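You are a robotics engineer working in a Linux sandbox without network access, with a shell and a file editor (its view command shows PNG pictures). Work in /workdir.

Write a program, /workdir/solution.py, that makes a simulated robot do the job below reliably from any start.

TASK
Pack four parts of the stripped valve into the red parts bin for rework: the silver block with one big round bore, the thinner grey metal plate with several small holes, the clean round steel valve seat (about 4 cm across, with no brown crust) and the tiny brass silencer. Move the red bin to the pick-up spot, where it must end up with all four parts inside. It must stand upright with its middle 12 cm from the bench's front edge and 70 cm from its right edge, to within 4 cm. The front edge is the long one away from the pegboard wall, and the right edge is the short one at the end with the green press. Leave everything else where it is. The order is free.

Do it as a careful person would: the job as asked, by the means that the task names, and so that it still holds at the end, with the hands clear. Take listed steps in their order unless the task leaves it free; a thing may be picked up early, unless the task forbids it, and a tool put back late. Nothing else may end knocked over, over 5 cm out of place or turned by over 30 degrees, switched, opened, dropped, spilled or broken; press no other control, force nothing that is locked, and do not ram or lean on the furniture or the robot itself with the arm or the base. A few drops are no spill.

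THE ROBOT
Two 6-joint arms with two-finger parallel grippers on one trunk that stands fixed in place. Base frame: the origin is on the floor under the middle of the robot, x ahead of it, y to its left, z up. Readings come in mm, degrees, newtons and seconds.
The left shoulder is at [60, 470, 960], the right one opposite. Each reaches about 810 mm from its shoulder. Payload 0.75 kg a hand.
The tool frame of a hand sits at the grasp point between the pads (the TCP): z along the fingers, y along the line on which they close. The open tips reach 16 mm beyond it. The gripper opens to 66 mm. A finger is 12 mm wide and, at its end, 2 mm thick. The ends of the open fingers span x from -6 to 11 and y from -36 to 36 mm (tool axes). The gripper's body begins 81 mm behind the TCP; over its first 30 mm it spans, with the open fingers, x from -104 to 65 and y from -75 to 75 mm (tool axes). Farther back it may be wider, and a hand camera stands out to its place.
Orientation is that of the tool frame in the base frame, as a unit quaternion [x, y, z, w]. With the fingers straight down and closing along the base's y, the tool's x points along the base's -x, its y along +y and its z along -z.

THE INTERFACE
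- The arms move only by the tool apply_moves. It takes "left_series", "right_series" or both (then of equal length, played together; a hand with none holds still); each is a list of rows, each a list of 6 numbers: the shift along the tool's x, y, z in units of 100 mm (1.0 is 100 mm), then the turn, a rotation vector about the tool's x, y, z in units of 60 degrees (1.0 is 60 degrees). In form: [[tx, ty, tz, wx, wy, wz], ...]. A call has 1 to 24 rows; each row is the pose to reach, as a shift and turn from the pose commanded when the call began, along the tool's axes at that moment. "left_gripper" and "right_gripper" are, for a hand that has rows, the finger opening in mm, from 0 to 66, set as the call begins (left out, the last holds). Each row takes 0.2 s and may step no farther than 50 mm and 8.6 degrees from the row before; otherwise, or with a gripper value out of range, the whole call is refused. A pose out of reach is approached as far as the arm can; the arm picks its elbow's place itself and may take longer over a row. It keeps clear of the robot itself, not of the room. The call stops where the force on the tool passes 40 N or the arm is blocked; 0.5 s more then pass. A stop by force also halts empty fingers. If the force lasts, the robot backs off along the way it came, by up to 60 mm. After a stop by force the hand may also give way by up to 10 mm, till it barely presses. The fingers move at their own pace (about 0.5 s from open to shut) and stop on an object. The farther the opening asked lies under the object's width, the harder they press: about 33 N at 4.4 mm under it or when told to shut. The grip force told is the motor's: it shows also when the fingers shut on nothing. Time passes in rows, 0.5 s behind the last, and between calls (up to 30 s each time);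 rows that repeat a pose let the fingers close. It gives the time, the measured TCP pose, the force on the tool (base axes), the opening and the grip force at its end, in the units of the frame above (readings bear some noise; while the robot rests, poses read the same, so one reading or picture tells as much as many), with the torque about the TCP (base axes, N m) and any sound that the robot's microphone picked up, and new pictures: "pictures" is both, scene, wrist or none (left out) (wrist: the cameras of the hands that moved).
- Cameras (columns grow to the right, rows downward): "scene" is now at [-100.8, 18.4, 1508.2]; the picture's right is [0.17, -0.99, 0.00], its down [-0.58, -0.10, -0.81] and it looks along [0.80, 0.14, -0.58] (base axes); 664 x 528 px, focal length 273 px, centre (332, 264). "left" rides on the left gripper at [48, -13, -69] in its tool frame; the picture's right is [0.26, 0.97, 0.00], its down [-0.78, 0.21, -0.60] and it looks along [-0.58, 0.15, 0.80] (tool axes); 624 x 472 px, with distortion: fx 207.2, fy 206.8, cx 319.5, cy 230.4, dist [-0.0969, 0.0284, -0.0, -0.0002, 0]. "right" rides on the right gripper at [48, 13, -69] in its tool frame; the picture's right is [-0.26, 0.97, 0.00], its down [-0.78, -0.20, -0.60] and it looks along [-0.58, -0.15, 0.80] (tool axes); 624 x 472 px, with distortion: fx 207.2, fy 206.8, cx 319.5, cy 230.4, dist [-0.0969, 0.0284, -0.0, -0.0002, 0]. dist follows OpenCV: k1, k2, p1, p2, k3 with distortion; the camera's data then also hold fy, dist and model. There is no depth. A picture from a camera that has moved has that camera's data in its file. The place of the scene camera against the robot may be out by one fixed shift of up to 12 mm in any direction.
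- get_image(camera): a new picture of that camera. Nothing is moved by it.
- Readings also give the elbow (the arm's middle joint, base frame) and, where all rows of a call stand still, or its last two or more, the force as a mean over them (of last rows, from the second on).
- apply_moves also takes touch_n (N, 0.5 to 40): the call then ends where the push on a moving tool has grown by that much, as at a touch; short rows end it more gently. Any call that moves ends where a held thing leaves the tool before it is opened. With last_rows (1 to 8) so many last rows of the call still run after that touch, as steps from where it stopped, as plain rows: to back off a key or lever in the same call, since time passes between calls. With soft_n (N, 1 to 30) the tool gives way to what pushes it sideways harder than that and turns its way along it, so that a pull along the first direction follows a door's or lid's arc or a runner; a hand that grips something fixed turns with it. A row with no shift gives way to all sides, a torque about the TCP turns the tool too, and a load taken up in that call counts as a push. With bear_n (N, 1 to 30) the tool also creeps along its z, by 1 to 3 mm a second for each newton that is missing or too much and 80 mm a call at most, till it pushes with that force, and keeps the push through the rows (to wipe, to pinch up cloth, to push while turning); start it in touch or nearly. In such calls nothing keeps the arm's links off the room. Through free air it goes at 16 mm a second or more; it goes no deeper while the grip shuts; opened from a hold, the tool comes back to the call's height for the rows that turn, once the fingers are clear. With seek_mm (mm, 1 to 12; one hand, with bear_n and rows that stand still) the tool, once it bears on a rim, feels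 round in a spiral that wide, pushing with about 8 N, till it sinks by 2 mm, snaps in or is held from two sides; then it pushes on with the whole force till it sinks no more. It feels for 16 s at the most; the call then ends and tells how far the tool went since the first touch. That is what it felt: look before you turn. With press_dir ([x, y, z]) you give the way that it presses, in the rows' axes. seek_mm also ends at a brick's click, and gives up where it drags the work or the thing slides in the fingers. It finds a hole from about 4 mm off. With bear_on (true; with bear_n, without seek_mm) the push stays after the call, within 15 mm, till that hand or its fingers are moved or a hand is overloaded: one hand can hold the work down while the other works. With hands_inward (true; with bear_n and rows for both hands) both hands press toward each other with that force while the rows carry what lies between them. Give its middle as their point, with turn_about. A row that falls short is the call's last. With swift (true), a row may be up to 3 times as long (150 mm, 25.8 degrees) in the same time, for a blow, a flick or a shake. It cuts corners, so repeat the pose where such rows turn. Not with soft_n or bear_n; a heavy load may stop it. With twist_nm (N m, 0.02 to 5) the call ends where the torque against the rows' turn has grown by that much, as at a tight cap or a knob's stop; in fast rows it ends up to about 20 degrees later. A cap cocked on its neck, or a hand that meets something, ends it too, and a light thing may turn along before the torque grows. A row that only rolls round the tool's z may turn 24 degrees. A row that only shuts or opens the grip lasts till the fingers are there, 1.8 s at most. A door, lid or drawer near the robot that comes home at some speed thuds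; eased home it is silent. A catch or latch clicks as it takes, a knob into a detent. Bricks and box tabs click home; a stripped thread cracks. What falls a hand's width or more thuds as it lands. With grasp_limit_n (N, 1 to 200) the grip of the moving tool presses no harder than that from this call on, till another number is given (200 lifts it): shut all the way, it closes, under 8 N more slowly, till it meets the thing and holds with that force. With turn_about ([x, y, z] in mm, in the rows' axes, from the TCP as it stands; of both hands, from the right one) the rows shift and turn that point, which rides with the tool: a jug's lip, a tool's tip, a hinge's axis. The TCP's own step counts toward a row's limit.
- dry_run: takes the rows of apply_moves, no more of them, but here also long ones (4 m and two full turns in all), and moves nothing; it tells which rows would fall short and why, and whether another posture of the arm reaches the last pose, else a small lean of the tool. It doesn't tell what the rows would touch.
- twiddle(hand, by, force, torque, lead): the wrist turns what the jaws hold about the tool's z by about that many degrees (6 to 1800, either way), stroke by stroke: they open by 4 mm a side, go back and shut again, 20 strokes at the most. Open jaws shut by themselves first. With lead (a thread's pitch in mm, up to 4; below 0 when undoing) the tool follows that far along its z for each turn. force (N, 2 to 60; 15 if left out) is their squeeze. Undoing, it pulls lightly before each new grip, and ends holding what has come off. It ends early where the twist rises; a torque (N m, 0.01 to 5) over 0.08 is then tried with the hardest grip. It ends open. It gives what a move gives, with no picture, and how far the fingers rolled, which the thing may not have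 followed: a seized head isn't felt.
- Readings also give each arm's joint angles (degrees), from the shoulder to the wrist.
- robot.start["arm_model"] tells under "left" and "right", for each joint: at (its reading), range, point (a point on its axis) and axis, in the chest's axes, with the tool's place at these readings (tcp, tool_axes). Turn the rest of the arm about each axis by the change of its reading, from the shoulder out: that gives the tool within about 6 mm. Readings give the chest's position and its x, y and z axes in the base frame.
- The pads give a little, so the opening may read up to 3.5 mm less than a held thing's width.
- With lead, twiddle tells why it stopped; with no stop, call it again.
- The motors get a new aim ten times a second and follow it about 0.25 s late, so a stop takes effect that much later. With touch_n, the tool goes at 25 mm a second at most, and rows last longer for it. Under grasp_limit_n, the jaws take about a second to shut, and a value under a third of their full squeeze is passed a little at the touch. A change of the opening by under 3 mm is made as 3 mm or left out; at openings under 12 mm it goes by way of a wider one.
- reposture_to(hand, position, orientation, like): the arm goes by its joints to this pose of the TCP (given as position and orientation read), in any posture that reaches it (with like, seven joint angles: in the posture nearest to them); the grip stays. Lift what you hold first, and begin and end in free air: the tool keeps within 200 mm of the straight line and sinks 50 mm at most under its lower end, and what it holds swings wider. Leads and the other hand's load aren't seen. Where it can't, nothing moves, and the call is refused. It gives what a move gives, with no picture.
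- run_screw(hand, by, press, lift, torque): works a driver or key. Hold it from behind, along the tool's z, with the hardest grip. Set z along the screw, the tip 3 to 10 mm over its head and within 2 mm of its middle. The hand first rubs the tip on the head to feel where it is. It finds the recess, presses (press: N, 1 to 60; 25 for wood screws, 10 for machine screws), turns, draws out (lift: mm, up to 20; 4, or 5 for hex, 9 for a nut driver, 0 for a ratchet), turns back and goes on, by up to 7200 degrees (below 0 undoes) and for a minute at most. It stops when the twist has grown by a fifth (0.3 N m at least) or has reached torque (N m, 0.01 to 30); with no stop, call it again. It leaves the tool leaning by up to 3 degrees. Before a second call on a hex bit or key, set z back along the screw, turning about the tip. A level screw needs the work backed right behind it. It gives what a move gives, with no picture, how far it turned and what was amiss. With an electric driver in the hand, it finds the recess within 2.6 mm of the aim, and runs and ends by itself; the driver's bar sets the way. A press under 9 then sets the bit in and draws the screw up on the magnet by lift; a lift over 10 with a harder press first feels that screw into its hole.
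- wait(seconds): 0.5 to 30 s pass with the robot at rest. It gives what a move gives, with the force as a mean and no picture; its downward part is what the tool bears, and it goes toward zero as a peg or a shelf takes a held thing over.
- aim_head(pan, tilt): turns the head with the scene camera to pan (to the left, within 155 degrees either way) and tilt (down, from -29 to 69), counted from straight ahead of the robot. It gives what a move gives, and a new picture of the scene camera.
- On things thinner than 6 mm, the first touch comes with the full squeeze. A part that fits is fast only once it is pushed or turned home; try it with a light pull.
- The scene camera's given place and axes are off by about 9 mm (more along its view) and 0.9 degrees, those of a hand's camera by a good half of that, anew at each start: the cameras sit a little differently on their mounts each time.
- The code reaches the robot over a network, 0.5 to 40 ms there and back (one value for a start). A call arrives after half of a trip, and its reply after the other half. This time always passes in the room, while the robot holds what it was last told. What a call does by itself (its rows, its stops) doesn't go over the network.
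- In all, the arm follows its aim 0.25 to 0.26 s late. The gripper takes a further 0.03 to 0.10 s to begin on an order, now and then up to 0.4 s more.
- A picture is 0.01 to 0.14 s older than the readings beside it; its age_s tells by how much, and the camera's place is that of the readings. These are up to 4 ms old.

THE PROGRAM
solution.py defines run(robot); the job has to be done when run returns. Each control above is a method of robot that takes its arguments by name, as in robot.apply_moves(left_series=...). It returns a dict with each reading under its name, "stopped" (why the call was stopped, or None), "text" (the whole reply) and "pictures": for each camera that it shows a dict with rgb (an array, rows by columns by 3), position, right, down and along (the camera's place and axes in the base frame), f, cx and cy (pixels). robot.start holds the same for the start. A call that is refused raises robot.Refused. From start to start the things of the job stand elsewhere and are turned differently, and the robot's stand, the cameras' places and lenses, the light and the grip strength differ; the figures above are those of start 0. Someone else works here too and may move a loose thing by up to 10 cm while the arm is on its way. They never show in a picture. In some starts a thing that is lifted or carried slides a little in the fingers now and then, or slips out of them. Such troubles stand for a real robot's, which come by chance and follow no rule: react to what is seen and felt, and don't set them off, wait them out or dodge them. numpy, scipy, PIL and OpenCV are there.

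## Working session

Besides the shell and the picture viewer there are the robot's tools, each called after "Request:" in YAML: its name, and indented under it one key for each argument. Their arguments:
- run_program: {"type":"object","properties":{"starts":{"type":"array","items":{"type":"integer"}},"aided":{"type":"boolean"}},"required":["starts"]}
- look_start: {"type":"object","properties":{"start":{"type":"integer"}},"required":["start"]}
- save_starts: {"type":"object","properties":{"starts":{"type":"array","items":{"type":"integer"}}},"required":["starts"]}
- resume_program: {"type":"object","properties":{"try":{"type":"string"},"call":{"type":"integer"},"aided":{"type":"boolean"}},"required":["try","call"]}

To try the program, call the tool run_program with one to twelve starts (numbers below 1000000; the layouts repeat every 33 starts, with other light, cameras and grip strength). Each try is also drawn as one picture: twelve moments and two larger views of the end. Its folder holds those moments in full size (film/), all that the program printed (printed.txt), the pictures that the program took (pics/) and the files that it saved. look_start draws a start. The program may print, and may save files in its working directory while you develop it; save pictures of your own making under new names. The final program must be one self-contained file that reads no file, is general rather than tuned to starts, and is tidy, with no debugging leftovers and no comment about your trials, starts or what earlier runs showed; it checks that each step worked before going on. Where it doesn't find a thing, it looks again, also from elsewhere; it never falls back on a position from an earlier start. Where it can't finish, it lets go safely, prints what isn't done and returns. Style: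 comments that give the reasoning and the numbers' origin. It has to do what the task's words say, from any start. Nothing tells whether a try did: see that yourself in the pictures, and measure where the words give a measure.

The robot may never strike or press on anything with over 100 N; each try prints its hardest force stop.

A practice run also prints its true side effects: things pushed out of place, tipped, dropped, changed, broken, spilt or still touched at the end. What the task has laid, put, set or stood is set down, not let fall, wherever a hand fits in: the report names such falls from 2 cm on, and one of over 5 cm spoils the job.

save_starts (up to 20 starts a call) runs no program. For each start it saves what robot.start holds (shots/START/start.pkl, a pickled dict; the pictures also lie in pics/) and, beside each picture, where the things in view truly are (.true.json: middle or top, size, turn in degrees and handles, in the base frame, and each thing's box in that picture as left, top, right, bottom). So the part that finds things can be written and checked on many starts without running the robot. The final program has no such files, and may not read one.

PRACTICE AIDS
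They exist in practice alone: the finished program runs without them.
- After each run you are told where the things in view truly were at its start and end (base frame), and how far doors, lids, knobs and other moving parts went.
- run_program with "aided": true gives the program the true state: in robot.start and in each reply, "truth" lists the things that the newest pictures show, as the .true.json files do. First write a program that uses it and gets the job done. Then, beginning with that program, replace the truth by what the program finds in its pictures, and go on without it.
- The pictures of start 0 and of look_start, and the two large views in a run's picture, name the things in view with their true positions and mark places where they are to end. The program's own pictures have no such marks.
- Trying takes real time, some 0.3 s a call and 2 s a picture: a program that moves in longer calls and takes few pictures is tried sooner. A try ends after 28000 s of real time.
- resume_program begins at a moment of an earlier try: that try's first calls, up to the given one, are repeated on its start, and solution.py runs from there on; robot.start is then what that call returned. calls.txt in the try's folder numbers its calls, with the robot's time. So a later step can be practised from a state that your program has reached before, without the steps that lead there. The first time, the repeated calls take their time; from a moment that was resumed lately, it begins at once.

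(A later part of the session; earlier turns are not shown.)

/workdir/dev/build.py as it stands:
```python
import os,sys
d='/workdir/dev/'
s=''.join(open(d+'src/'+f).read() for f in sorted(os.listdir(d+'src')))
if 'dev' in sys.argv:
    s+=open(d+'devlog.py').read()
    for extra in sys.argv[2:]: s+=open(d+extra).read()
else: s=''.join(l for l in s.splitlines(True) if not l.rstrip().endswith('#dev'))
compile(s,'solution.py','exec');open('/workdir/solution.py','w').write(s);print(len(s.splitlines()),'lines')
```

```bash
cd /workdir/dev && python build.py && wc -l /workdir/solution.py && sed -n 1,420p /workdir/solution.py
```

```text
1475 lines
1475 /workdir/solution.py
"""Pack the block, the plate, the seat and the silencer into the red bin, at the pick-up spot.

The head camera measures the bench's edges and finds the bin; the hands' cameras find the parts.
Loaded, the bin is too heavy to carry by one wall, so it is moved while it is empty and filled
where it is to stay. Only the right hand reaches that spot: the left one stands its parts in the
middle of the bench for it. Everything is looked at again just before it is touched, and after any
trouble the job goes on from what is then to be seen.

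Lengths are in mm and angles in degrees, in the base frame where nothing else is said.
A pose is (x, y, z of the thing's underside, yaw).
"""
from collections import namedtuple
from copy import copy, deepcopy
from functools import lru_cache
from itertools import product

import cv2
import numpy as np
from scipy import ndimage, optimize
from scipy.spatial.transform import Rotation

BENCH_Z = 880.0     # the bench top over the floor, which is the base frame's z = 0
X, Y, Z = np.eye(3)


class Trouble(Exception):
    """A step did not work; the job looks afresh and takes it up again."""


def turn(rotvec):
    return Rotation.from_rotvec(np.asarray(rotvec, float), degrees=True).as_matrix()


def unit(vectors):
    return vectors / np.maximum(np.linalg.norm(vectors, axis=-1, keepdims=True), 1e-9)


def heading(degrees):
    return np.array([np.cos(np.radians(degrees)), np.sin(np.radians(degrees)), 0.0])


def bearing(vector):
    return np.degrees(np.arctan2(vector[1], vector[0]))


def wrap(degrees, period=360):
    return (degrees + period / 2) % period - period / 2


def apart(a, b):
    """Distance between two places as seen from above."""
    return np.hypot(a[0] - b[0], a[1] - b[1])


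def grid(*axes):
    return np.array(list(product(*axes)), float)


def placed(points, pose):
    """Where points of a thing lie when it stands at pose."""
    return np.asarray(points, float) @ turn(Z * pose[3]).T + pose[:3]


def within(points, pose):
    """The reverse of placed."""
    return (np.asarray(points, float) - pose[:3]) @ turn(Z * pose[3])


# ------------------------------------------------------------------ pictures

class View:
    """A picture, its camera, and three ways of seeing its colours.

    log: logarithms of red, green and blue, in which a step doesn't depend on the light.
    tones: brightness and greenness. Bare metal is a little greener than the lilac bench even
      where it is just as bright, and a shadow is not; times 5 that counts like a plain step.
    red: 1 on the bin's plastic, 0 on anything grey, and a half where the two mix evenly.
    """

    def __init__(self, picture):
        rgb = picture["rgb"].astype(np.float32)
        self.log = np.log(rgb + 12)
        green = cv2.GaussianBlur(self.log[..., 1] - self.log[..., ::2].mean(2), (0, 0), 0.8)
        self.tones = np.dstack([self.log.mean(2), 5 * green])
        self.red = np.clip(((rgb[..., 0] - rgb[..., 1]) / (rgb[..., 0] + rgb[..., 1] + 25) - 0.11) / 0.12, 0, 1)
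        self.warmth = np.median((self.log[..., 0] - self.log[..., 2])[self.red < 0.1])     # the colour cast
        self.place = np.array(picture["position"], float)
        self.axes = Rotation.from_matrix(np.c_[picture["right"], picture["down"], picture["along"]]).as_matrix()
        self.focal = np.array([picture["f"], picture.get("fy", picture["f"])])
        self.centre = np.array([picture["cx"], picture["cy"]]) - 0.5    # arrays count from a pixel's middle
        self.k1, self.k2 = picture.get("dist", (0, 0))[:2]

    def moved(self, shift, rotvec=(0, 0, 0)):
        """The same picture with the camera shifted and turned along its own axes."""
        other = copy(self)
        other.place, other.axes = self.place + self.axes @ shift, self.axes @ turn(rotvec)
        return other

    def tilted(self, rotation, pivot):
        """The same picture with the camera turned about a point."""
        other = copy(self)
        other.place, other.axes = pivot + rotation @ (self.place - pivot), rotation @ self.axes
        return other

    def stretch(self, xy):
        r2 = (xy ** 2).sum(-1, keepdims=True)
        return 1 + self.k1 * r2 + self.k2 * r2 ** 2

    def project(self, points):
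        seen = (np.asarray(points, float) - self.place) @ self.axes
        xy = seen[..., :2] / np.maximum(seen[..., 2:], 1e-3)
        return np.clip(xy * self.stretch(xy) * self.focal + self.centre, -1e4, 1e4)

    def on_level(self, pixels, z=BENCH_Z):
        """Where the rays through these pixels meet the height z."""
        xy = seen = (np.asarray(pixels, float) - self.centre) / self.focal
        for _ in range(8):
            xy = seen / self.stretch(xy)
        rays = np.concatenate([xy, np.ones_like(xy[..., :1])], -1) @ self.axes.T
        return self.place + rays * (z - self.place[2]) / rays[..., 2:]

    def sample(self, image, points):
        """The image at a rows x columns array of points; NaN where they are out of sight."""
        uv = self.project(points).astype(np.float32)
        return cv2.remap(image, uv[..., 0], uv[..., 1], cv2.INTER_LINEAR, borderValue=(np.nan,) * 4)

    def hide(self, points):
        """Blank out what lies behind the convex body with these corners."""
        mask = np.zeros(self.red.shape, np.uint8)
        cv2.fillConvexPoly(mask, cv2.convexHull(np.rint(self.project(points)).astype(np.int32)), 1)
        mask = cv2.dilate(mask, np.ones((5, 5))) > 0
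        self.log[mask] = self.tones[mask] = self.red[mask] = np.nan


def sheet(middle, reach, step, z):
    """A level square of points round middle; rows run along x and columns along y."""
    steps = np.arange(-reach, reach + step / 2, step)
    x, y = np.meshgrid(middle[0] + steps, middle[1] + steps, indexing="ij")
    return np.dstack([x, y, np.full_like(x, z)])


def blur(image, sigma):
    """Gaussian blur that leaves out the NaNs."""
    known = np.isfinite(image).astype(np.float32)
    weight = cv2.GaussianBlur(known, (0, 0), sigma)
    return cv2.GaussianBlur(np.nan_to_num(image), (0, 0), sigma) / np.maximum(weight, 1e-6)


# ------------------------------------------------------------------ outlines

class Shape:
    """Outlines on a thing: points, outward normals, room on the inside, and if that is darker."""
    slack = 0.0     # how far the true edges may lie from the outlines

    def __init__(self, *outlines):
        self.points, self.normals, self.room, self.dark = (np.concatenate(c) for c in zip(*outlines))

    def at(self, eye, poses):
        """The points and their normals for each of the poses."""
        rotations = turn(poses[:, 3:] * Z).transpose(0, 2, 1)
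        return self.points @ rotations + poses[:, None, :3], self.normals @ rotations

    def match(self, view, poses, gap):
        """For each pose, 0..1: how plainly the picture steps across the outlines, gap mm to each side."""
        points, normals = self.at(view.place, poses)
        across = np.minimum(max(gap, self.slack), self.room)[:, None] * normals
        step = view.sample(view.tones, points + across) - view.sample(view.tones, points - across)
        step = np.where(self.dark, step[..., 0], np.hypot(step[..., 0], step[..., 1]))
        return np.nan_to_num(step / (np.abs(step) + 0.2)).mean(1)    # saturates, so no glint decides alone

    def best(self, view, poses, gap):
        scores = self.match(view, poses, gap)
        return poses[scores.argmax()], scores.max()

    def refine(self, view, pose, twist=1.0):
        """Climb to the best pose near by. The thing's size in the picture gives its distance."""
        ray = placed(self.points.mean(0), pose) - view.place
        pixel = np.linalg.norm(ray) / view.focal[0]
        moves = grid(*[(0, -1, 1)] * 4) @ np.array([[1, 0, 0, 0], [0, 1, 0, 0], [*ray / 35, 0], [0, 0, 0, 2 * twist]])
        for size, gap in ((1.2, 2.5), (0.6, 1.5), (0.3, 1.0), (0.1, 1.0)):
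            for _ in range(6):
                before = pose
                pose, _ = self.best(view, pose + size * moves, gap * pixel)
                if np.array_equal(pose, before):
                    break
        return pose

    def certainty(self, view, pose):
        """0..1: the edges are sharp, there is metal inside them, and the holes are dark."""
        (points,), (normals,) = self.at(view.place, pose[None])
        gap = max(1.6 * np.linalg.norm(pose[:3] - view.place) / view.focal[0], 1.5, self.slack)

        def step(offsets):
            return np.subtract(*view.sample(view.tones, np.array([points + offsets, points - offsets])))

        across, along = (np.linalg.norm(step(gap * way), axis=1) for way in (normals, np.cross(Z, normals)))
        sharp = (across > 2 * along + 0.06)[~self.dark]
        darker, less_green = step(5 * normals).T    # outside against inside
        metal = ((less_green < -0.07) | (darker < -0.08))[~self.dark]   # a glint is white, but brighter than the bench
        holes = (step(np.minimum(2 * gap, self.room)[:, None] * normals)[:, 0] > 0.12)[self.dark]
        return np.mean([signs.mean() for signs in (sharp, metal, holes) if len(signs)])


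class Ball(Shape):
    """The silhouette of something that is roughly round from every side."""
    slack = 3.5

    def __init__(self, radius):
        super().__init__(circle(0, 0, radius, radius, 36, False))
        self.radius = radius

    def at(self, eye, poses):
        middles = poses[:, None, :3] + self.radius * Z
        normals = unit(np.cross(middles - eye, self.normals))
        return middles + self.radius * normals, normals


def outline(points, normals, room, dark):
    return points, normals, np.full(len(points), room), np.full(len(points), dark)


def circle(x, y, z, radius, count, dark):
    normals = np.array([heading(a) for a in np.arange(count) * 360 / count])
    return outline([x, y, z] + radius * normals, normals, radius, dark)


def line(start, end, normal, count, dark):
    points = np.linspace(start, end, 2 * count + 1)[1::2]
    return outline(points, np.tile(normal, (count, 1)), np.inf, dark)


def rectangle(width, length, z, dark):
    w, l = width / 2, length / 2
    return ([line((s * w, -l, z), (s * w, l, z), s * X, 10, dark) for s in (-1, 1)]
            + [line((-w, s * l, z), (w, s * l, z), s * Y, 7, dark) for s in (-1, 1)])


# ------------------------------------------------------------------ the parts

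# Sizes in mm, measured in close pictures. A part's own x is the way the fingers close on it.
# look: its outlines from above; size: width, length, height;
# tips: how high over its underside the fingertips go for the grip.
Part = namedtuple("Part", "name look size tips round", defaults=[False])
PLATE = Part("plate", Shape(*rectangle(38, 61, 16, False), *[circle(x, y, 16, 2.4, 3, True) for x, y in (
    (-13, -17), (-14, 18.3), (0, -21.3), (0, 0), (-1, 23.7), (12.6, -23.4), (11, 1.5), (11.4, 20.7))]),
             (38, 61, 17), 6)
BLOCK = Part("block", Shape(*rectangle(38, 60, 29, False), circle(0, 0, 14, 9, 12, True),
                            *[circle(x, y, 29, 3, 6, True) for x in (-12.5, 12.5) for y in (-24, 24)]),
             (38, 60, 29), 13)
SEAT = Part("seat", Shape(circle(0, 0, 25, 18, 28, False), circle(0, 0, 38, 3, 10, True)), (36, 36, 39), 12, True)
# After a fall the seat rests at any of five tilts, but it is 35 to 43 mm across whichever way it is taken.
TILTED_SEAT = Part("seat", Ball(18.5), (38, 38, 38), 12, True)
SILENCER = Part("silencer", None, (9, 9, 11), 0, True)
PARTS = (SILENCER, PLATE, BLOCK, SEAT)      # low before high, so that the fingers stay above what is packed

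Sighting = namedtuple("Sighting", "part pose certainty", defaults=[0])
PLAIN = 0.78    # seen from above, the right part's certainty is about 0.95 and any other thing's under 0.75
# Between the fingers it is shaded and seen aslant, and a bare outline scores less still; empty bench scores 0.1.
CLOSE, CLOSE_TOPPLED = 0.63, 0.5


def toppled(part):
    """The ways in which a part may lie after a fall, known by their outline alone."""
    if part is SEAT:
        return [TILTED_SEAT]
    slab = {PLATE: (38, 61, 14), BLOCK: BLOCK.size}.get(part, ())   # the plate's other 3 mm are a boss
    sizes = [(*sorted(set(slab) - {height}), height) for height in slab]
    return [Part(part.name, Shape(*rectangle(*size, False)), size, max(size[2] - 16, 6)) for size in sizes]


def corners(size):
    return grid([-0.5, 0.5], [-0.5, 0.5], [0, 1]) * size


def box_gap(points, pose, size):
    """How far points stay beside or above a box (negative: inside it)."""
    local = within(points, pose)
    out = np.abs(local[..., :2]) - np.array(size[:2]) / 2
    beside = np.linalg.norm(np.maximum(out, 0), axis=-1) + np.minimum(out.max(-1), 0)
    return np.maximum(beside, local[..., 2] - size[2])


def part_gap(points, part, pose):
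    """The same for a part."""
    if not part.round:
        return box_gap(points, pose, part.size)
    offsets = points - pose[:3]
    return np.maximum(np.linalg.norm(offsets[..., :2], axis=-1) - part.size[0] / 2, offsets[..., 2] - part.size[2])


def peaks(image, points, window, floor):
    """The points at the image's local maxima, strongest first."""
    image = np.nan_to_num(image)
    top = (image == ndimage.maximum_filter(image, window)) & (image > floor)
    return points[top][np.argsort(-image[top])]


def fit_part(view, part, near, reach):
    """Sighting of a part at the pose within reach of a place, or of its last pose, that fits best."""
    look, place = part.look, np.r_[near[:3], 0]
    wide, fine, close = np.arange(-reach, reach + 1, 4), np.arange(-reach, reach + 1, 1.5), np.arange(-4, 5, 2)
    if look.slack:      # so rough an outline doesn't tell the distance, so the height is taken as given
        pose = look.best(view, place + grid(fine, fine, [0], [0]), 2)[0]
        return Sighting(part, pose, look.certainty(view, pose))
    if part.round:      # with no yaw to search, the grid can be fine enough to hit the seat's small hole
        poses = [look.best(view, place + grid(fine, fine, [-5, 0, 5], [0]), 2)[0]]
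    else:
        rough = look.best(view, place + grid(wide, wide, [0], range(0, 360, 15)), 4.5)[0]
        poses = [look.best(view, rough + grid(close, close, [0], range(0, 360, 5)), 2.5)[0]]
        if len(near) > 3:   # a close, slanting view needs the fine grid too, and a known yaw allows it
            poses.append(look.best(view, near + grid(fine, fine, [-4, 0, 4], [-4, 0, 4]), 2.5)[0])
    poses = [look.refine(view, pose, twist=0 if part.round else 1) for pose in poses]
    return max((Sighting(part, pose, look.certainty(view, pose)) for pose in poses), key=lambda seen: seen.certainty)


def coloured_share(view, part, pose):
    """Share of a part's top that isn't bare metal: a whole valve's red cap, an old seat's brown crust."""
    top = placed(sheet((0, 0), 13, 1, part.size[2] * 0.7), pose)
    r, _, b = np.moveaxis(view.sample(view.log, top), -1, 0)
    return np.mean(r - b - view.warmth > 0.45)


def metal_parts(view, middle, reach, fallen=()):
    """Sightings of the block, the plate and the seat within reach of a place.

    Only a part that is known to have fallen is also looked for toppled.
    """
    points = sheet(middle, reach + 20, 2, BENCH_Z + 20)
    bright, green = np.moveaxis(view.sample(view.tones, points), -1, 0)
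    metal = green - bright / 2      # each part is greenish or dark over some 25 mm about its middle
    spots = peaks((blur(metal, 5) - blur(metal, 15)) * np.isfinite(metal), points, 15, 0.05)[:10]
    found = []
    for kinds in (PLATE, BLOCK, SEAT), [kind for part in fallen for kind in toppled(part)]:
        taken = [seen.pose for seen in found]
        for spot in spots:
            if apart(spot, middle) > reach + 20 or any(apart(spot, pose) < 35 for pose in taken):
                continue
            tops = [view.on_level(view.project(spot), BENCH_Z + kind.size[2]) for kind in kinds]
            fits = [fit_part(view, kind, np.r_[top[:2], BENCH_Z], 16) for kind, top in zip(kinds, tops)]
            fits = [seen for seen in fits if seen.certainty > PLAIN and abs(seen.pose[2] - BENCH_Z) < 20
                    and coloured_share(view, seen.part, seen.pose) < 0.15]
            found += sorted(fits, key=lambda seen: seen.certainty)[-1:]
    return found


def bench_tone(view, middle):
    """Brightness and greenness of the bench round a place; most of what is there is bench."""
    tones = view.sample(view.tones, sheet(middle, 150, 5, BENCH_Z))
    return np.median(tones[tones[..., 0] >= np.nanpercentile(tones[..., 0], 40)], axis=0)


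def brass_speck(view, middle, reach, level=BENCH_Z):
    """Sighting of the yellowest speck of the silencer's size that stands alone, or None.

    The brass on the whole valves is as yellow, but it has metal and edges round it, not smooth bench or bin.
    """
    height = level + SILENCER.size[2] / 2 + 0.5
    points = sheet(middle, reach + 20, 1, height)
    _, g, b = np.moveaxis(view.sample(view.log, points), -1, 0)
    bench, specks = bench_tone(view, middle), []
    # From close by the hand casts deep shadows with edges, and a glint on the rim may leave only the middle yellow.
    close = view.place[2] - level < 170
    for spot in peaks((blur(g - b, 2) - blur(g - b, 9)) * np.isfinite(g), points, 13, 0.04)[:40]:
        near = sheet(spot, 16, 0.5, height)
        radius = np.linalg.norm(near - spot, axis=-1)
        _, g, b = np.moveaxis(view.sample(view.log, near), -1, 0)
        ring = (radius > 10) & (radius < 16) & np.isfinite(g)
        if apart(spot, middle) > reach or ring.sum() < 500 or np.isnan(g[radius < (4 if close else 9)]).any():
            continue    # what a finger cuts off may be the end of something longer
        bright, green = np.moveaxis(view.sample(view.tones, near) - bench, -1, 0)
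        smooth = (np.hypot(*np.gradient(blur(bright, 2), 0.5)) < 0.04) & (bright > -0.8)
        ground = (close | smooth) & (green < 0.12) | (view.sample(view.red, near) > 0.5)
        yellow = np.nan_to_num(g - b - np.median((g - b)[ring]))
        islands, _ = ndimage.label(ndimage.binary_fill_holes(yellow > 0.4 * np.percentile(yellow[radius < 5], 85)))
        speck = islands == np.bincount(islands[radius < 3], minlength=2)[1:].argmax() + 1
        if (ground[ring].mean() > 0.68 and (12 if close else 25) < speck.sum() / 4 < 200 and radius[speck].max() < 15
                and yellow[speck].mean() > 0.19):     # brass gives 0.22 in a shadow and 0.4 in the light; wood 0.16
            specks.append(Sighting(SILENCER, np.r_[near[speck].mean(0)[:2], level, 0], yellow[speck].mean()))
    return max(specks, key=lambda speck: speck.certainty - apart(speck.pose, middle) / 1000, default=None)


def clutter_gap(view, middle, known, bench):
    """A function that tells how far points stay from unnamed things that stand round a place.

    Whatever is much darker than the bench or of another colour counts, save paper (brighter)
    and the known (pose, size) boxes. It is taken to be 50 mm high, as the whole valves are.
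    """
    points = sheet(middle, 130, 2, BENCH_Z)
    bright, green = np.moveaxis(np.nan_to_num(view.sample(view.tones, points) - bench_tone(view, middle)), -1, 0)
    busy = ((bright < -0.9) | ((np.abs(green) > 0.15) & (bright < -0.1))).astype(np.uint8)
    busy[bench.measure(points)[..., 0] < 20] = 0     # the floor shows beyond the front edge
    for pose, size in known:
        seen = view.on_level(view.project(placed(corners(np.add(size, (10, 10, 3))), pose)))
        cv2.fillConvexPoly(busy, cv2.convexHull(((seen - points[0, 0])[:, 1::-1] / 2).astype(np.int32)), 0)
    busy = cv2.morphologyEx(busy, cv2.MORPH_OPEN, np.ones((3, 3)))
    busy[0, 0] = 1      # a distance needs something to be measured from
    gap = 2 * (ndimage.distance_transform_edt(1 - busy) - ndimage.distance_transform_edt(busy))

    def gap_of(places):
        cells = ((places - points[0, 0])[:, :2] / 2).T
        return np.maximum(ndimage.map_coordinates(gap, cells, order=1, cval=99), places[:, 2] - BENCH_Z - 50)

    return gap_of


# ------------------------------------------------------------------ the bin

# The bin's outside, from fits of its silhouette: 80 mm high and a little wider at the top.
# Its own y runs along its length; the low front wall with the white label is at -y.
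RIM, LIP, FLOOR = 80.0, 45.0, 4.0
BIN_SIZE = (125, 170, RIM)
BIN_SIDE = np.array([[56, -78, 0], [56, 81, 0], [61, 84, RIM], [61, -81, RIM], [59, -80.5, LIP]])
BIN_POST = np.vstack([BIN_SIDE[3:], [[50, -80.5, LIP], [50, -81, RIM]]])    # a flange beside the low front
BIN_FACES = ([face * [side, 1, 1] for face in (BIN_SIDE, BIN_POST) for side in (-1, 1)]
             + [np.vstack([BIN_SIDE[edge], BIN_SIDE[edge[::-1]] * [-1, 1, 1]]) for edge in ([0, 1], [1, 2], [4, 0])])
BIN_LABEL = np.array([[45, -78, 6], [45, -80, 36], [-45, -80, 36], [-45, -78, 6]])


def wall_gap(points):
    """How far points in the bin's own frame stay inside or above its walls."""
```

```bash
sed -n 420,800p /workdir/solution.py
```

```text
    """How far points in the bin's own frame stay inside or above its walls."""
    x, y, z = np.moveaxis(points, -1, 0)
    back = np.where(z > 60, 70, 78)     # a stacking ledge juts in high on the back wall
    return np.minimum(np.maximum(np.minimum(55 + 0.04 * z - np.abs(x), back - y), z - RIM),
                      np.maximum(y + 76 + 0.1 * z, z - LIP))


def bin_patch(eye, pose, points, tilt=np.eye(3), pivot=0):
    """Which of a sheet of points look red from eye, if the bin stands at pose."""
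    step = points[1, 0, 0] - points[0, 0, 0]
    patch = np.zeros(points.shape[:2], np.uint8)
    label = [(BIN_LABEL, 0)] if within(eye, pose)[1] < -95 else []
    for face, red in [(face, 1) for face in BIN_FACES] + label:
        rays = (placed(face, pose) - pivot) @ tilt + pivot - eye
        cells = (eye + rays * (points[0, 0, 2] - eye[2]) / np.minimum(rays[:, 2:], -5) - points[0, 0]) / step
        cv2.fillPoly(patch, [np.rint(cells[:, 1::-1] * 16).astype(np.int32)], red, shift=4)
    return patch.astype(np.float32)


BinFit = namedtuple("BinFit", "pose misfit tilt")
BAD_FIT = 0.19      # glare and hidden edges give a misfit of up to 0.12, a bin that is elsewhere 0.3 and more


def fit_bin(view, pose, pivot=None, trust=0.0):
    """Gauss-Newton on the blurred difference between the bin's patch and the red that is seen.

    A hand is tilted by some degrees against its reading. The bin is big enough to show that,
    so with a pivot (the TCP) the hand's true tilt and the bin's height are fitted too.
    A close view may show only two of the walls; with trust, the given place holds in what is left open.
    """
    points = sheet(view.on_level(view.project(pose[:3] + Z * RIM * 0.7), BENCH_Z + RIM), 170, 0.7, BENCH_Z + RIM)
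    seen = view.sample(view.red, points)

    def patch(x):
        return bin_patch(view.place, x[:4], points, turn([x[4], x[5], 0]), 0 if pivot is None else pivot)

    def difference(x, sigma):
        return cv2.GaussianBlur(np.nan_to_num(patch(x) - seen), (0, 0), sigma)[::3, ::3].ravel()

    x, read = np.r_[pose, 0, 0], np.r_[pose[:2], BENCH_Z, pose[3], 0, 0]
    pull = np.diag([trust, trust, 0.3, 0, 0.1, 0.1] if pivot is not None else [0, 0, 1e5, 0, 1e5, 1e5])
    for sigma in (6, 6, 4, 3, 2, 2, 1.5, 1.5):
        slopes = np.array([(difference(x + d, sigma) - difference(x - d, sigma)) / (2 * d.sum())
                           for d in np.diag([1.5, 1.5, 2, 1, 0.7, 0.7])], float)
        x = x - np.linalg.solve(slopes @ slopes.T + pull + 1e-3 * np.eye(6),
                                slopes @ difference(x, sigma) + pull @ (x - read))
    border = (cv2.morphologyEx(patch(x), cv2.MORPH_GRADIENT, np.ones((21, 21))) > 0) & np.isfinite(seen)
    misfit = np.abs(patch(x) - seen)[border].mean() if border.sum() > 2500 else 1.0
    return BinFit(x[:4], misfit, turn([x[4], x[5], 0]))


def find_bin(view, middle, reach, pivot=None):
    """Fit the bin to the largest red patch within reach of a place; None if it doesn't fit."""
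    points = sheet(middle, reach + 200, 4, BENCH_Z)
    votes = np.nan_to_num(2 * view.sample(view.red, points) - 1)
    spot = points.reshape(-1, 3)[cv2.GaussianBlur(np.maximum(votes, 0), (0, 0), 12).argmax()]
    spot = view.on_level(view.project(spot), BENCH_Z + RIM / 2) - Z * RIM / 2
    trials = []
    for yaw in range(0, 360, 15):
        patch = bin_patch(view.place, np.r_[spot, yaw], sheet(spot, 240, 4, BENCH_Z))
        cover = cv2.filter2D(votes, -1, patch, borderType=cv2.BORDER_CONSTANT)
        trials.append((cover.max(), np.r_[points.reshape(-1, 3)[cover.argmax()], yaw]))
    rough = max(trials, key=lambda trial: trial[0])[1]
    fits = [fit_bin(view, rough + [0, 0, 0, yaw], pivot) for yaw in (0, 90, 180, 270)]
    # Front and back look much alike, so it takes a clearly better fit to turn a known bin round.
    best = min(fits, key=lambda fit: fit.misfit + 0.01 * (len(middle) > 3 and abs(wrap(fit.pose[3] - middle[3])) > 60))
    return best if best.misfit < BAD_FIT else None


def seen_in_bin(view, bin_pose, known):
    """A part's Sighting (in the bin's frame, as known is) if it is there, near where it was put."""
    pose = np.r_[placed(known.pose[:3], bin_pose), known.pose[3] + bin_pose[3]]
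    if known.part is SILENCER:
        seen = brass_speck(view, pose, 45, pose[2])
    else:
        seen = known.part.look and fit_part(view, known.part, pose, 12)
        top = seen and placed(sheet((0, 0), seen.part.size[0] / 2 - 4, 2, seen.part.size[2]), seen.pose)
        if not seen or np.mean(view.sample(view.red, top) < 0.5) < 0.5 or seen.certainty < 0.55:
            return None
    return seen and seen._replace(pose=np.r_[within(seen.pose[:3], bin_pose)[:2], FLOOR, seen.pose[3] - bin_pose[3]])


def stray_in_bin(view, bin_pose, part, packed):
    """Sighting (in the bin's frame) of whatever else covers the red floor, as the box round it."""
    if part is SILENCER:
        return next(filter(None, (seen_in_bin(view, bin_pose, Sighting(part, np.array([x, y, FLOOR, 0])))
                                  for x in (-25, 25) for y in (-50, 0, 50))), None)
    view = deepcopy(view)
    for other, pose, _ in packed:
        view.hide(placed(placed(corners(np.add(other.size, 2)), pose), bin_pose))
    floor = sheet((0, 0), 74, 1, FLOOR + 20)[22:-22]
    red, shade = (view.sample(image, placed(floor, bin_pose)) for image in (view.red, view.log[..., 0]))
    # Steel may mirror the red, but it does so in streaks, while the floor's own shading is smooth.
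    streaky = blur((shade - blur(shade, 2.5)) ** 2, 2.5) * np.isfinite(shade) > 0.1 ** 2
    islands, _ = ndimage.label(ndimage.binary_opening((red < 0.5) | streaky, np.ones((7, 7))))
    covered = islands == np.bincount(islands.ravel(), minlength=2)[1:].argmax() + 1
    if covered.sum() < 250:     # square mm; the smallest face of any of the three has twice that
        return None
    (x, y), (width, length), yaw = cv2.minAreaRect(floor[covered][:, :2].astype(np.float32))
    return Sighting(Part(part.name, None, (width, length, 38), 0), np.array([x, y, FLOOR, yaw]))

# ------------------------------------------------------------------ the hand

TIP = 16.0      # the fingertips lie this far beyond the TCP
PAD_X = 2.0     # and their middle this far along the tool's x
CLEAR_Z = BENCH_Z + 150     # with the TCP this high, hand and load pass over the bin and the valves


@lru_cache
def hand_points(opening):
    """Points round the hand, in the tool frame.

    Each finger widens like a pyramid from its 12 x 2 mm tip (measured in pictures);
    then come the camera and the gripper's body, as the robot's data give them.
    """
    fingers = [[x, side * (opening / 2 + y), TIP - h] for side in (-1, 1) for h in np.arange(0, 72, 5.9)
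               for x in np.linspace(-3.5 - 0.32 * h, 8 + 0.45 * h, 5) for y in (0, 2 + 0.46 * h)]
    body = grid(np.linspace(-104, 65, 9), np.linspace(-75, 75, 8), [-81])
    return np.vstack([fingers, grid([40, 66], [-22, 0, 22], [-63]), body])


def finger_outline(side, opening):
    """Corners of a finger as its own camera sees it: far edge, tip, near edge, then the root."""
    points = np.array([[-10.8, 2.5, -25], [-2.3, 0, 0], [7.3, 0, 0], [7.3, 1.6, 0], [11.7, 10.2, -20],
                       [14, 30, -50], [5, 90, -90], [-25, 5, -70], [-25, 5, -110]])
    return (points + [0, opening / 2, TIP]) * [1, side, 1]


def fingertip_shape(opening, eye):
    """The three edges of each fingertip that stand dark against the bench."""
    edges = []
    for side in (-1, 1):
        for start, end in finger_outline(side, opening)[[[0, 1], [1, 2], [3, 4]]]:
            normal = side * np.cross(end - start, start - eye)
            edges.append(line(start, end, normal / np.linalg.norm(normal), 10, True))
    return Shape(*edges)


# ------------------------------------------------------------------ the bench

def find_edge(view, start, end, inward, nearest, farthest, contrast, swing, gap=4):
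    """The strongest straight step up in brightness, nearest..farthest mm inward of a line.

    Its ends may swing by so many mm. Gives its ends, and its pixels to a fraction of a pixel.
    """
    offsets = np.arange(nearest - swing - gap, farthest + swing + gap + 1.0)
    points = np.linspace(start, end, 70)[:, None] + offsets[:, None] * inward
    grey = view.sample(view.tones, points)[..., 0]
    votes = np.tanh(np.nan_to_num(np.roll(grey, -gap, 1) - np.roll(grey, gap, 1)) / contrast)
    slants = np.rint(np.outer(np.arange(-swing, swing + 1), np.linspace(-1, 1, 70))).astype(int)
    lines = slants[:, None] + np.arange(swing + gap, len(offsets) - swing - gap)[:, None]
    lines = lines.reshape(-1, 70)
    columns = lines[votes[np.arange(70), lines].sum(1).argmax()]
    found = []
    for row, column in enumerate(columns):
        rise = np.diff(grey[row, column - gap:column + gap + 1])
        if rise.sum() > contrast / 2:
            middles = points[row, column - gap:column + gap] + inward / 2
            found.append(np.average(middles, axis=0, weights=np.maximum(rise, 0) ** 2))
    return points[0, columns[0]], points[-1, columns[-1]], view.project(np.reshape(found, (-1, 3)))


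class Bench:
    """The bench's front and right edges, and the head camera's true seat on its mount.

    That camera is off by about a degree, which is 40 mm at the far right edge. But the edges
    must come out in the same place however the head is turned, and that tells the error.
    """

    def __init__(self, front_views, corner_views):
        lower, upper, right = [], [], []
        for view in corner_views + front_views:
            # From the floor inward come the top's front face, then the still brighter top itself.
            start, end, pixels = find_edge(view, (0, 550, BENCH_Z), (0, -850, BENCH_Z), X, 100, 430, 0.3, 60)
            lower.append((view, pixels))
            start, end, pixels = find_edge(view, start, end, X, 10, 40, 0.06, 6)
            upper.append((view, pixels))
            if view in corner_views:
                right.append((view, find_edge(view, end + 5 * X, end + 450 * X, Y, -450, 100, 0.2, 25, 8)[2]))

        def spans(x, edge, z, direction):
            return np.concatenate([v.moved(x[:3], x[3:6]).on_level(pixels, z) @ direction for v, pixels in edge])

        def errors(x):
            front, side, yaw, thickness = x[6:]
            return np.concatenate([spans(x, lower, BENCH_Z - thickness, heading(yaw)) - front,
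                                   spans(x, upper, BENCH_Z, heading(yaw)) - front,
                                   (spans(x, right, BENCH_Z, heading(yaw + 90)) - side) / 2, x[:3] / 9])

        if min(sum(len(pixels) for _, pixels in edge) for edge in (upper, right)) < 40:
            raise Trouble("the bench's edges are not in sight")
        x = np.zeros(6)
        x = np.r_[x, np.median(spans(x, upper, BENCH_Z, X)), np.median(spans(x, right, BENCH_Z, Y)), 0, 35]
        x = optimize.least_squares(errors, x, loss="cauchy", f_scale=0.7).x
        self.mount = x[:3], x[3:6]
        # The right edge is seen at a flat angle and comes out one pixel too near, which is 8 mm there.
        self.corner = np.r_[turn(Z * x[8])[:2, :2] @ (x[6:8] - [0, 8]), BENCH_Z, x[8]]
        self.goal = self.at(120, 700)       # the pick-up spot, as the task gives it

    def at(self, from_front, from_right):
        return placed([from_front, from_right, 0], self.corner)

    def measure(self, points):
        """Distances from the front edge and from the right edge."""
        return within(points, self.corner)[..., :2]


# ------------------------------------------------------------------ the arms

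def attitude(yaw, lean=(0, 0, 0)):
    """Tool axes with the fingers down and the camera looking toward yaw, then turned by lean."""
    return turn(lean) @ turn(Z * yaw) @ np.diag([-1.0, 1, -1])


def yaw_and_lean(axes):
    """The reverse of attitude."""
    hinge = np.cross(-Z, axes[:, 2])
    lean = hinge * np.degrees(np.arccos(min(-axes[2, 2], 1))) / max(np.linalg.norm(hinge), 1e-9)
    return bearing(turn(-lean) @ -axes[:, 0]), lean


def toward(direction, degrees):
    """The lean that swings the fingertips toward a bearing."""
    return degrees * heading(direction - 90)


class Link:
    """The robot with its newest readings."""

    def __init__(self, robot):
        self.robot, self.readings = robot, dict(robot.start)

    def call(self, control, **arguments):
        try:
            reply = getattr(self.robot, control)(**arguments)
        except self.robot.Refused as refusal:
            raise Trouble(f"{control} was refused: {refusal}")
        self.readings.update(reply)
        return reply


class Arm:
    # Lengths from robot.start["arm_model"]: the upper arm runs 300 mm up and 60 mm forward.
    UPPER, CRANK, FOREARM, HAND = np.hypot(300, 60), np.degrees(np.arctan2(60, 300)), 300.0, 199.7
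    # Shoulder to wrist. The arm is straight at 606 mm, but from 590 mm on the elbow's friction alone
    # reads as the 40 N at which a move is stopped.
    EASY_SPAN, FULL_SPAN = 580.0, 586.0
    # Friction leaves each joint up to this many degrees behind its command (measured by moving
    # to and fro), which is some 10 mm at the TCP. Commands are given that much ahead.
    SLACK = np.array([0.17, 0.9, 0.5, 0.1, 0.3, 0.2])

    def __init__(self, link, side):
        self.link, self.side = link, side
        self.shoulder = np.array([60.0, 470.0 if side == "left" else -470.0, 960.0])
        self.lead = np.zeros(6)         # how far each joint's command is thought to be ahead, within SLACK
        self.camera_shift, self.camera_fit = np.zeros(3), 0.5

    def reading(self, name):
        return self.link.readings[f"{self.side}_{name}"]

    @property
    def place(self):
        return np.array(self.reading("position"), float)

    @property
    def axes(self):
        return Rotation.from_quat(self.reading("orientation")).as_matrix()

    @property
    def opening(self):
        return self.reading("grip_width")

    def forward(self, joints):
        swing, shoulder, elbow = joints[:3]
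        upper = turn(Z * swing) @ turn(Y * (shoulder + self.CRANK))
        fore = turn(Z * swing) @ turn(Y * (shoulder + elbow))
        axes = fore @ Rotation.from_euler("ZYZ", joints[3:], degrees=True).as_matrix()
        return self.shoulder + self.UPPER * upper[:, 2] + self.FOREARM * fore[:, 2] + self.HAND * axes[:, 2], axes

    def wrist(self, place, axes):
        return place - self.HAND * axes[:, 2] - self.shoulder

    def inverse(self, place, axes):
        wrist = self.wrist(place, axes)
        a, b, span = self.UPPER, self.FOREARM, min(np.linalg.norm(wrist), 605)
        slant = np.degrees(np.arctan2(np.hypot(*wrist[:2]), wrist[2]))
        shoulder = slant - np.degrees(np.arccos((a * a + span * span - b * b) / (2 * a * span))) - self.CRANK
        elbow = 180 - np.degrees(np.arccos((a * a + b * b - span * span) / (2 * a * b))) + self.CRANK
        fore = turn(Z * bearing(wrist)) @ turn(Y * (shoulder + elbow))
        return np.r_[bearing(wrist), shoulder, elbow, Rotation.from_matrix(fore.T @ axes).as_euler("ZYZ", True)]

    def reaches(self, place, axes):
        """Within reach with some to spare, clear of the wrist's stops (175 degrees) and of its dead point."""
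        if not 200 < np.linalg.norm(self.wrist(place, axes)) < self.EASY_SPAN:
            return False
        pitch, roll = self.inverse(place, axes)[4:]
        return 15 < pitch < 120 and abs(roll) < 165

    def outward(self, place):
        return bearing(place[:3] - self.shoulder)

    def drawn_in(self, place, axes):
        """The place, or where that is out of reach the nearest at its height."""
        wrist = self.wrist(place, axes)
        excess = np.hypot(*wrist[:2]) - np.sqrt(self.FULL_SPAN ** 2 - wrist[2] ** 2)
        return place - max(excess, 0) * heading(bearing(wrist))

    def send(self, rows, **options):
        stopped = self.link.call("apply_moves", pictures="none", **options,
                                 **{f"{self.side}_series": np.array(rows, float).tolist()})["stopped"]
        if stopped:
            self.lead = np.zeros(6)     # a stop sets the command back to where the tool is
            raise Trouble(stopped)

    def glide(self, place, axes, stride):
        """One straight move, stride mm to a row, with each joint's friction made up for."""
        ends = []
        for p, a in ((self.place, self.axes), (place, axes)):
            yaw, lean = yaw_and_lean(a)
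            ends.append(np.r_[p, self.outward(p) + wrap(yaw - self.outward(p)), lean])   # never past the roll's stop
        change = ends[1] - ends[0]
        count = int(max(np.linalg.norm(change[:3]) / stride, np.linalg.norm(change[3:]) / 7)) + 1
        joints = self.inverse(self.place, self.axes)
        commands = [joints + self.lead]
        for point in np.linspace(*ends, count + 1)[1:]:
            a = attitude(point[3], point[4:])
            before, joints = joints, self.inverse(self.drawn_in(point[:3], a), a)
            self.lead = np.clip(self.lead + 15 * (joints - before), -self.SLACK, self.SLACK)
            # A row may step 50 mm and 8.6 degrees at the most.
            (p0, a0), (p1, a1) = self.forward(commands[-1]), self.forward(joints + self.lead)
            angle = np.degrees(Rotation.from_matrix(a0.T @ a1).magnitude())
            rows = int(max(np.linalg.norm(p1 - p0) / (1.15 * stride), angle / 8)) + 1
            commands += list(np.linspace(commands[-1], joints + self.lead, rows + 1)[1:])
        poses = [self.forward(command) for command in commands + commands[-1:]]
        for first in range(1, len(poses), 24):
            origin, frame = poses[first - 1]
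            self.send([np.r_[(p - origin) @ frame / 100, Rotation.from_matrix(frame.T @ a).as_rotvec(True) / 60]
                       for p, a in poses[first:first + 24]])

    def move(self, place, axes=None, to_within=8.0, stride=35):
        """Go straight to a pose, and close in on it up to three more times."""
        axes = self.axes if axes is None else axes
        place = self.drawn_in(np.asarray(place, float), axes)
        if self.place[2] - place[2] > 40:   # a long descent may end 10 mm off, a short one doesn't
            self.glide(place + (self.place - place) * 20 / (self.place[2] - place[2]), axes, stride)
        for _ in range(4):
            self.glide(place, axes, stride)
            if np.linalg.norm(self.place - place) < to_within:
                break

    def rise(self):
        if self.place[2] < CLEAR_Z - 10:
            self.move(np.r_[self.place[:2], CLEAR_Z], to_within=15, stride=20)

    def travel(self, place, axes, to_within=8.0):
        """Up to a height at which nothing is in the way, across, and down."""
        if apart(place, self.place) > 30 or np.abs(axes - self.axes).max() > 0.15:
            self.rise()
            if place[2] < CLEAR_Z - 10:
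                self.move(np.r_[place[:2], CLEAR_Z], axes, to_within=15)
        self.move(place, axes, to_within)

    def push(self):
        """The shoulder's downward torque in N m; friction alone gives up to 3.

        Along the arm the force reading jumps by 30 N with the elbow's friction. That has no lever here.
        """
        wrist = self.wrist(self.place, self.axes)
        return np.cross(wrist / 1000, self.reading("force")) @ heading(bearing(wrist) - 90)

    def creep(self, place, axes, beyond=0.0):
        """Feel down to place, or that much beyond it; gives how far short of it the tool ends.

        At a touch the tool stays behind its steps while the shoulder pushes, by then with some 10 N.
        """
        way = (place - self.place) / np.linalg.norm(place - self.place)
        end, behind = place + beyond * way, 0.0
        for _ in range(50):
            left, before = (end - self.place) @ way, self.place
            step = min(left, 5)
            if left < 1.5:
```

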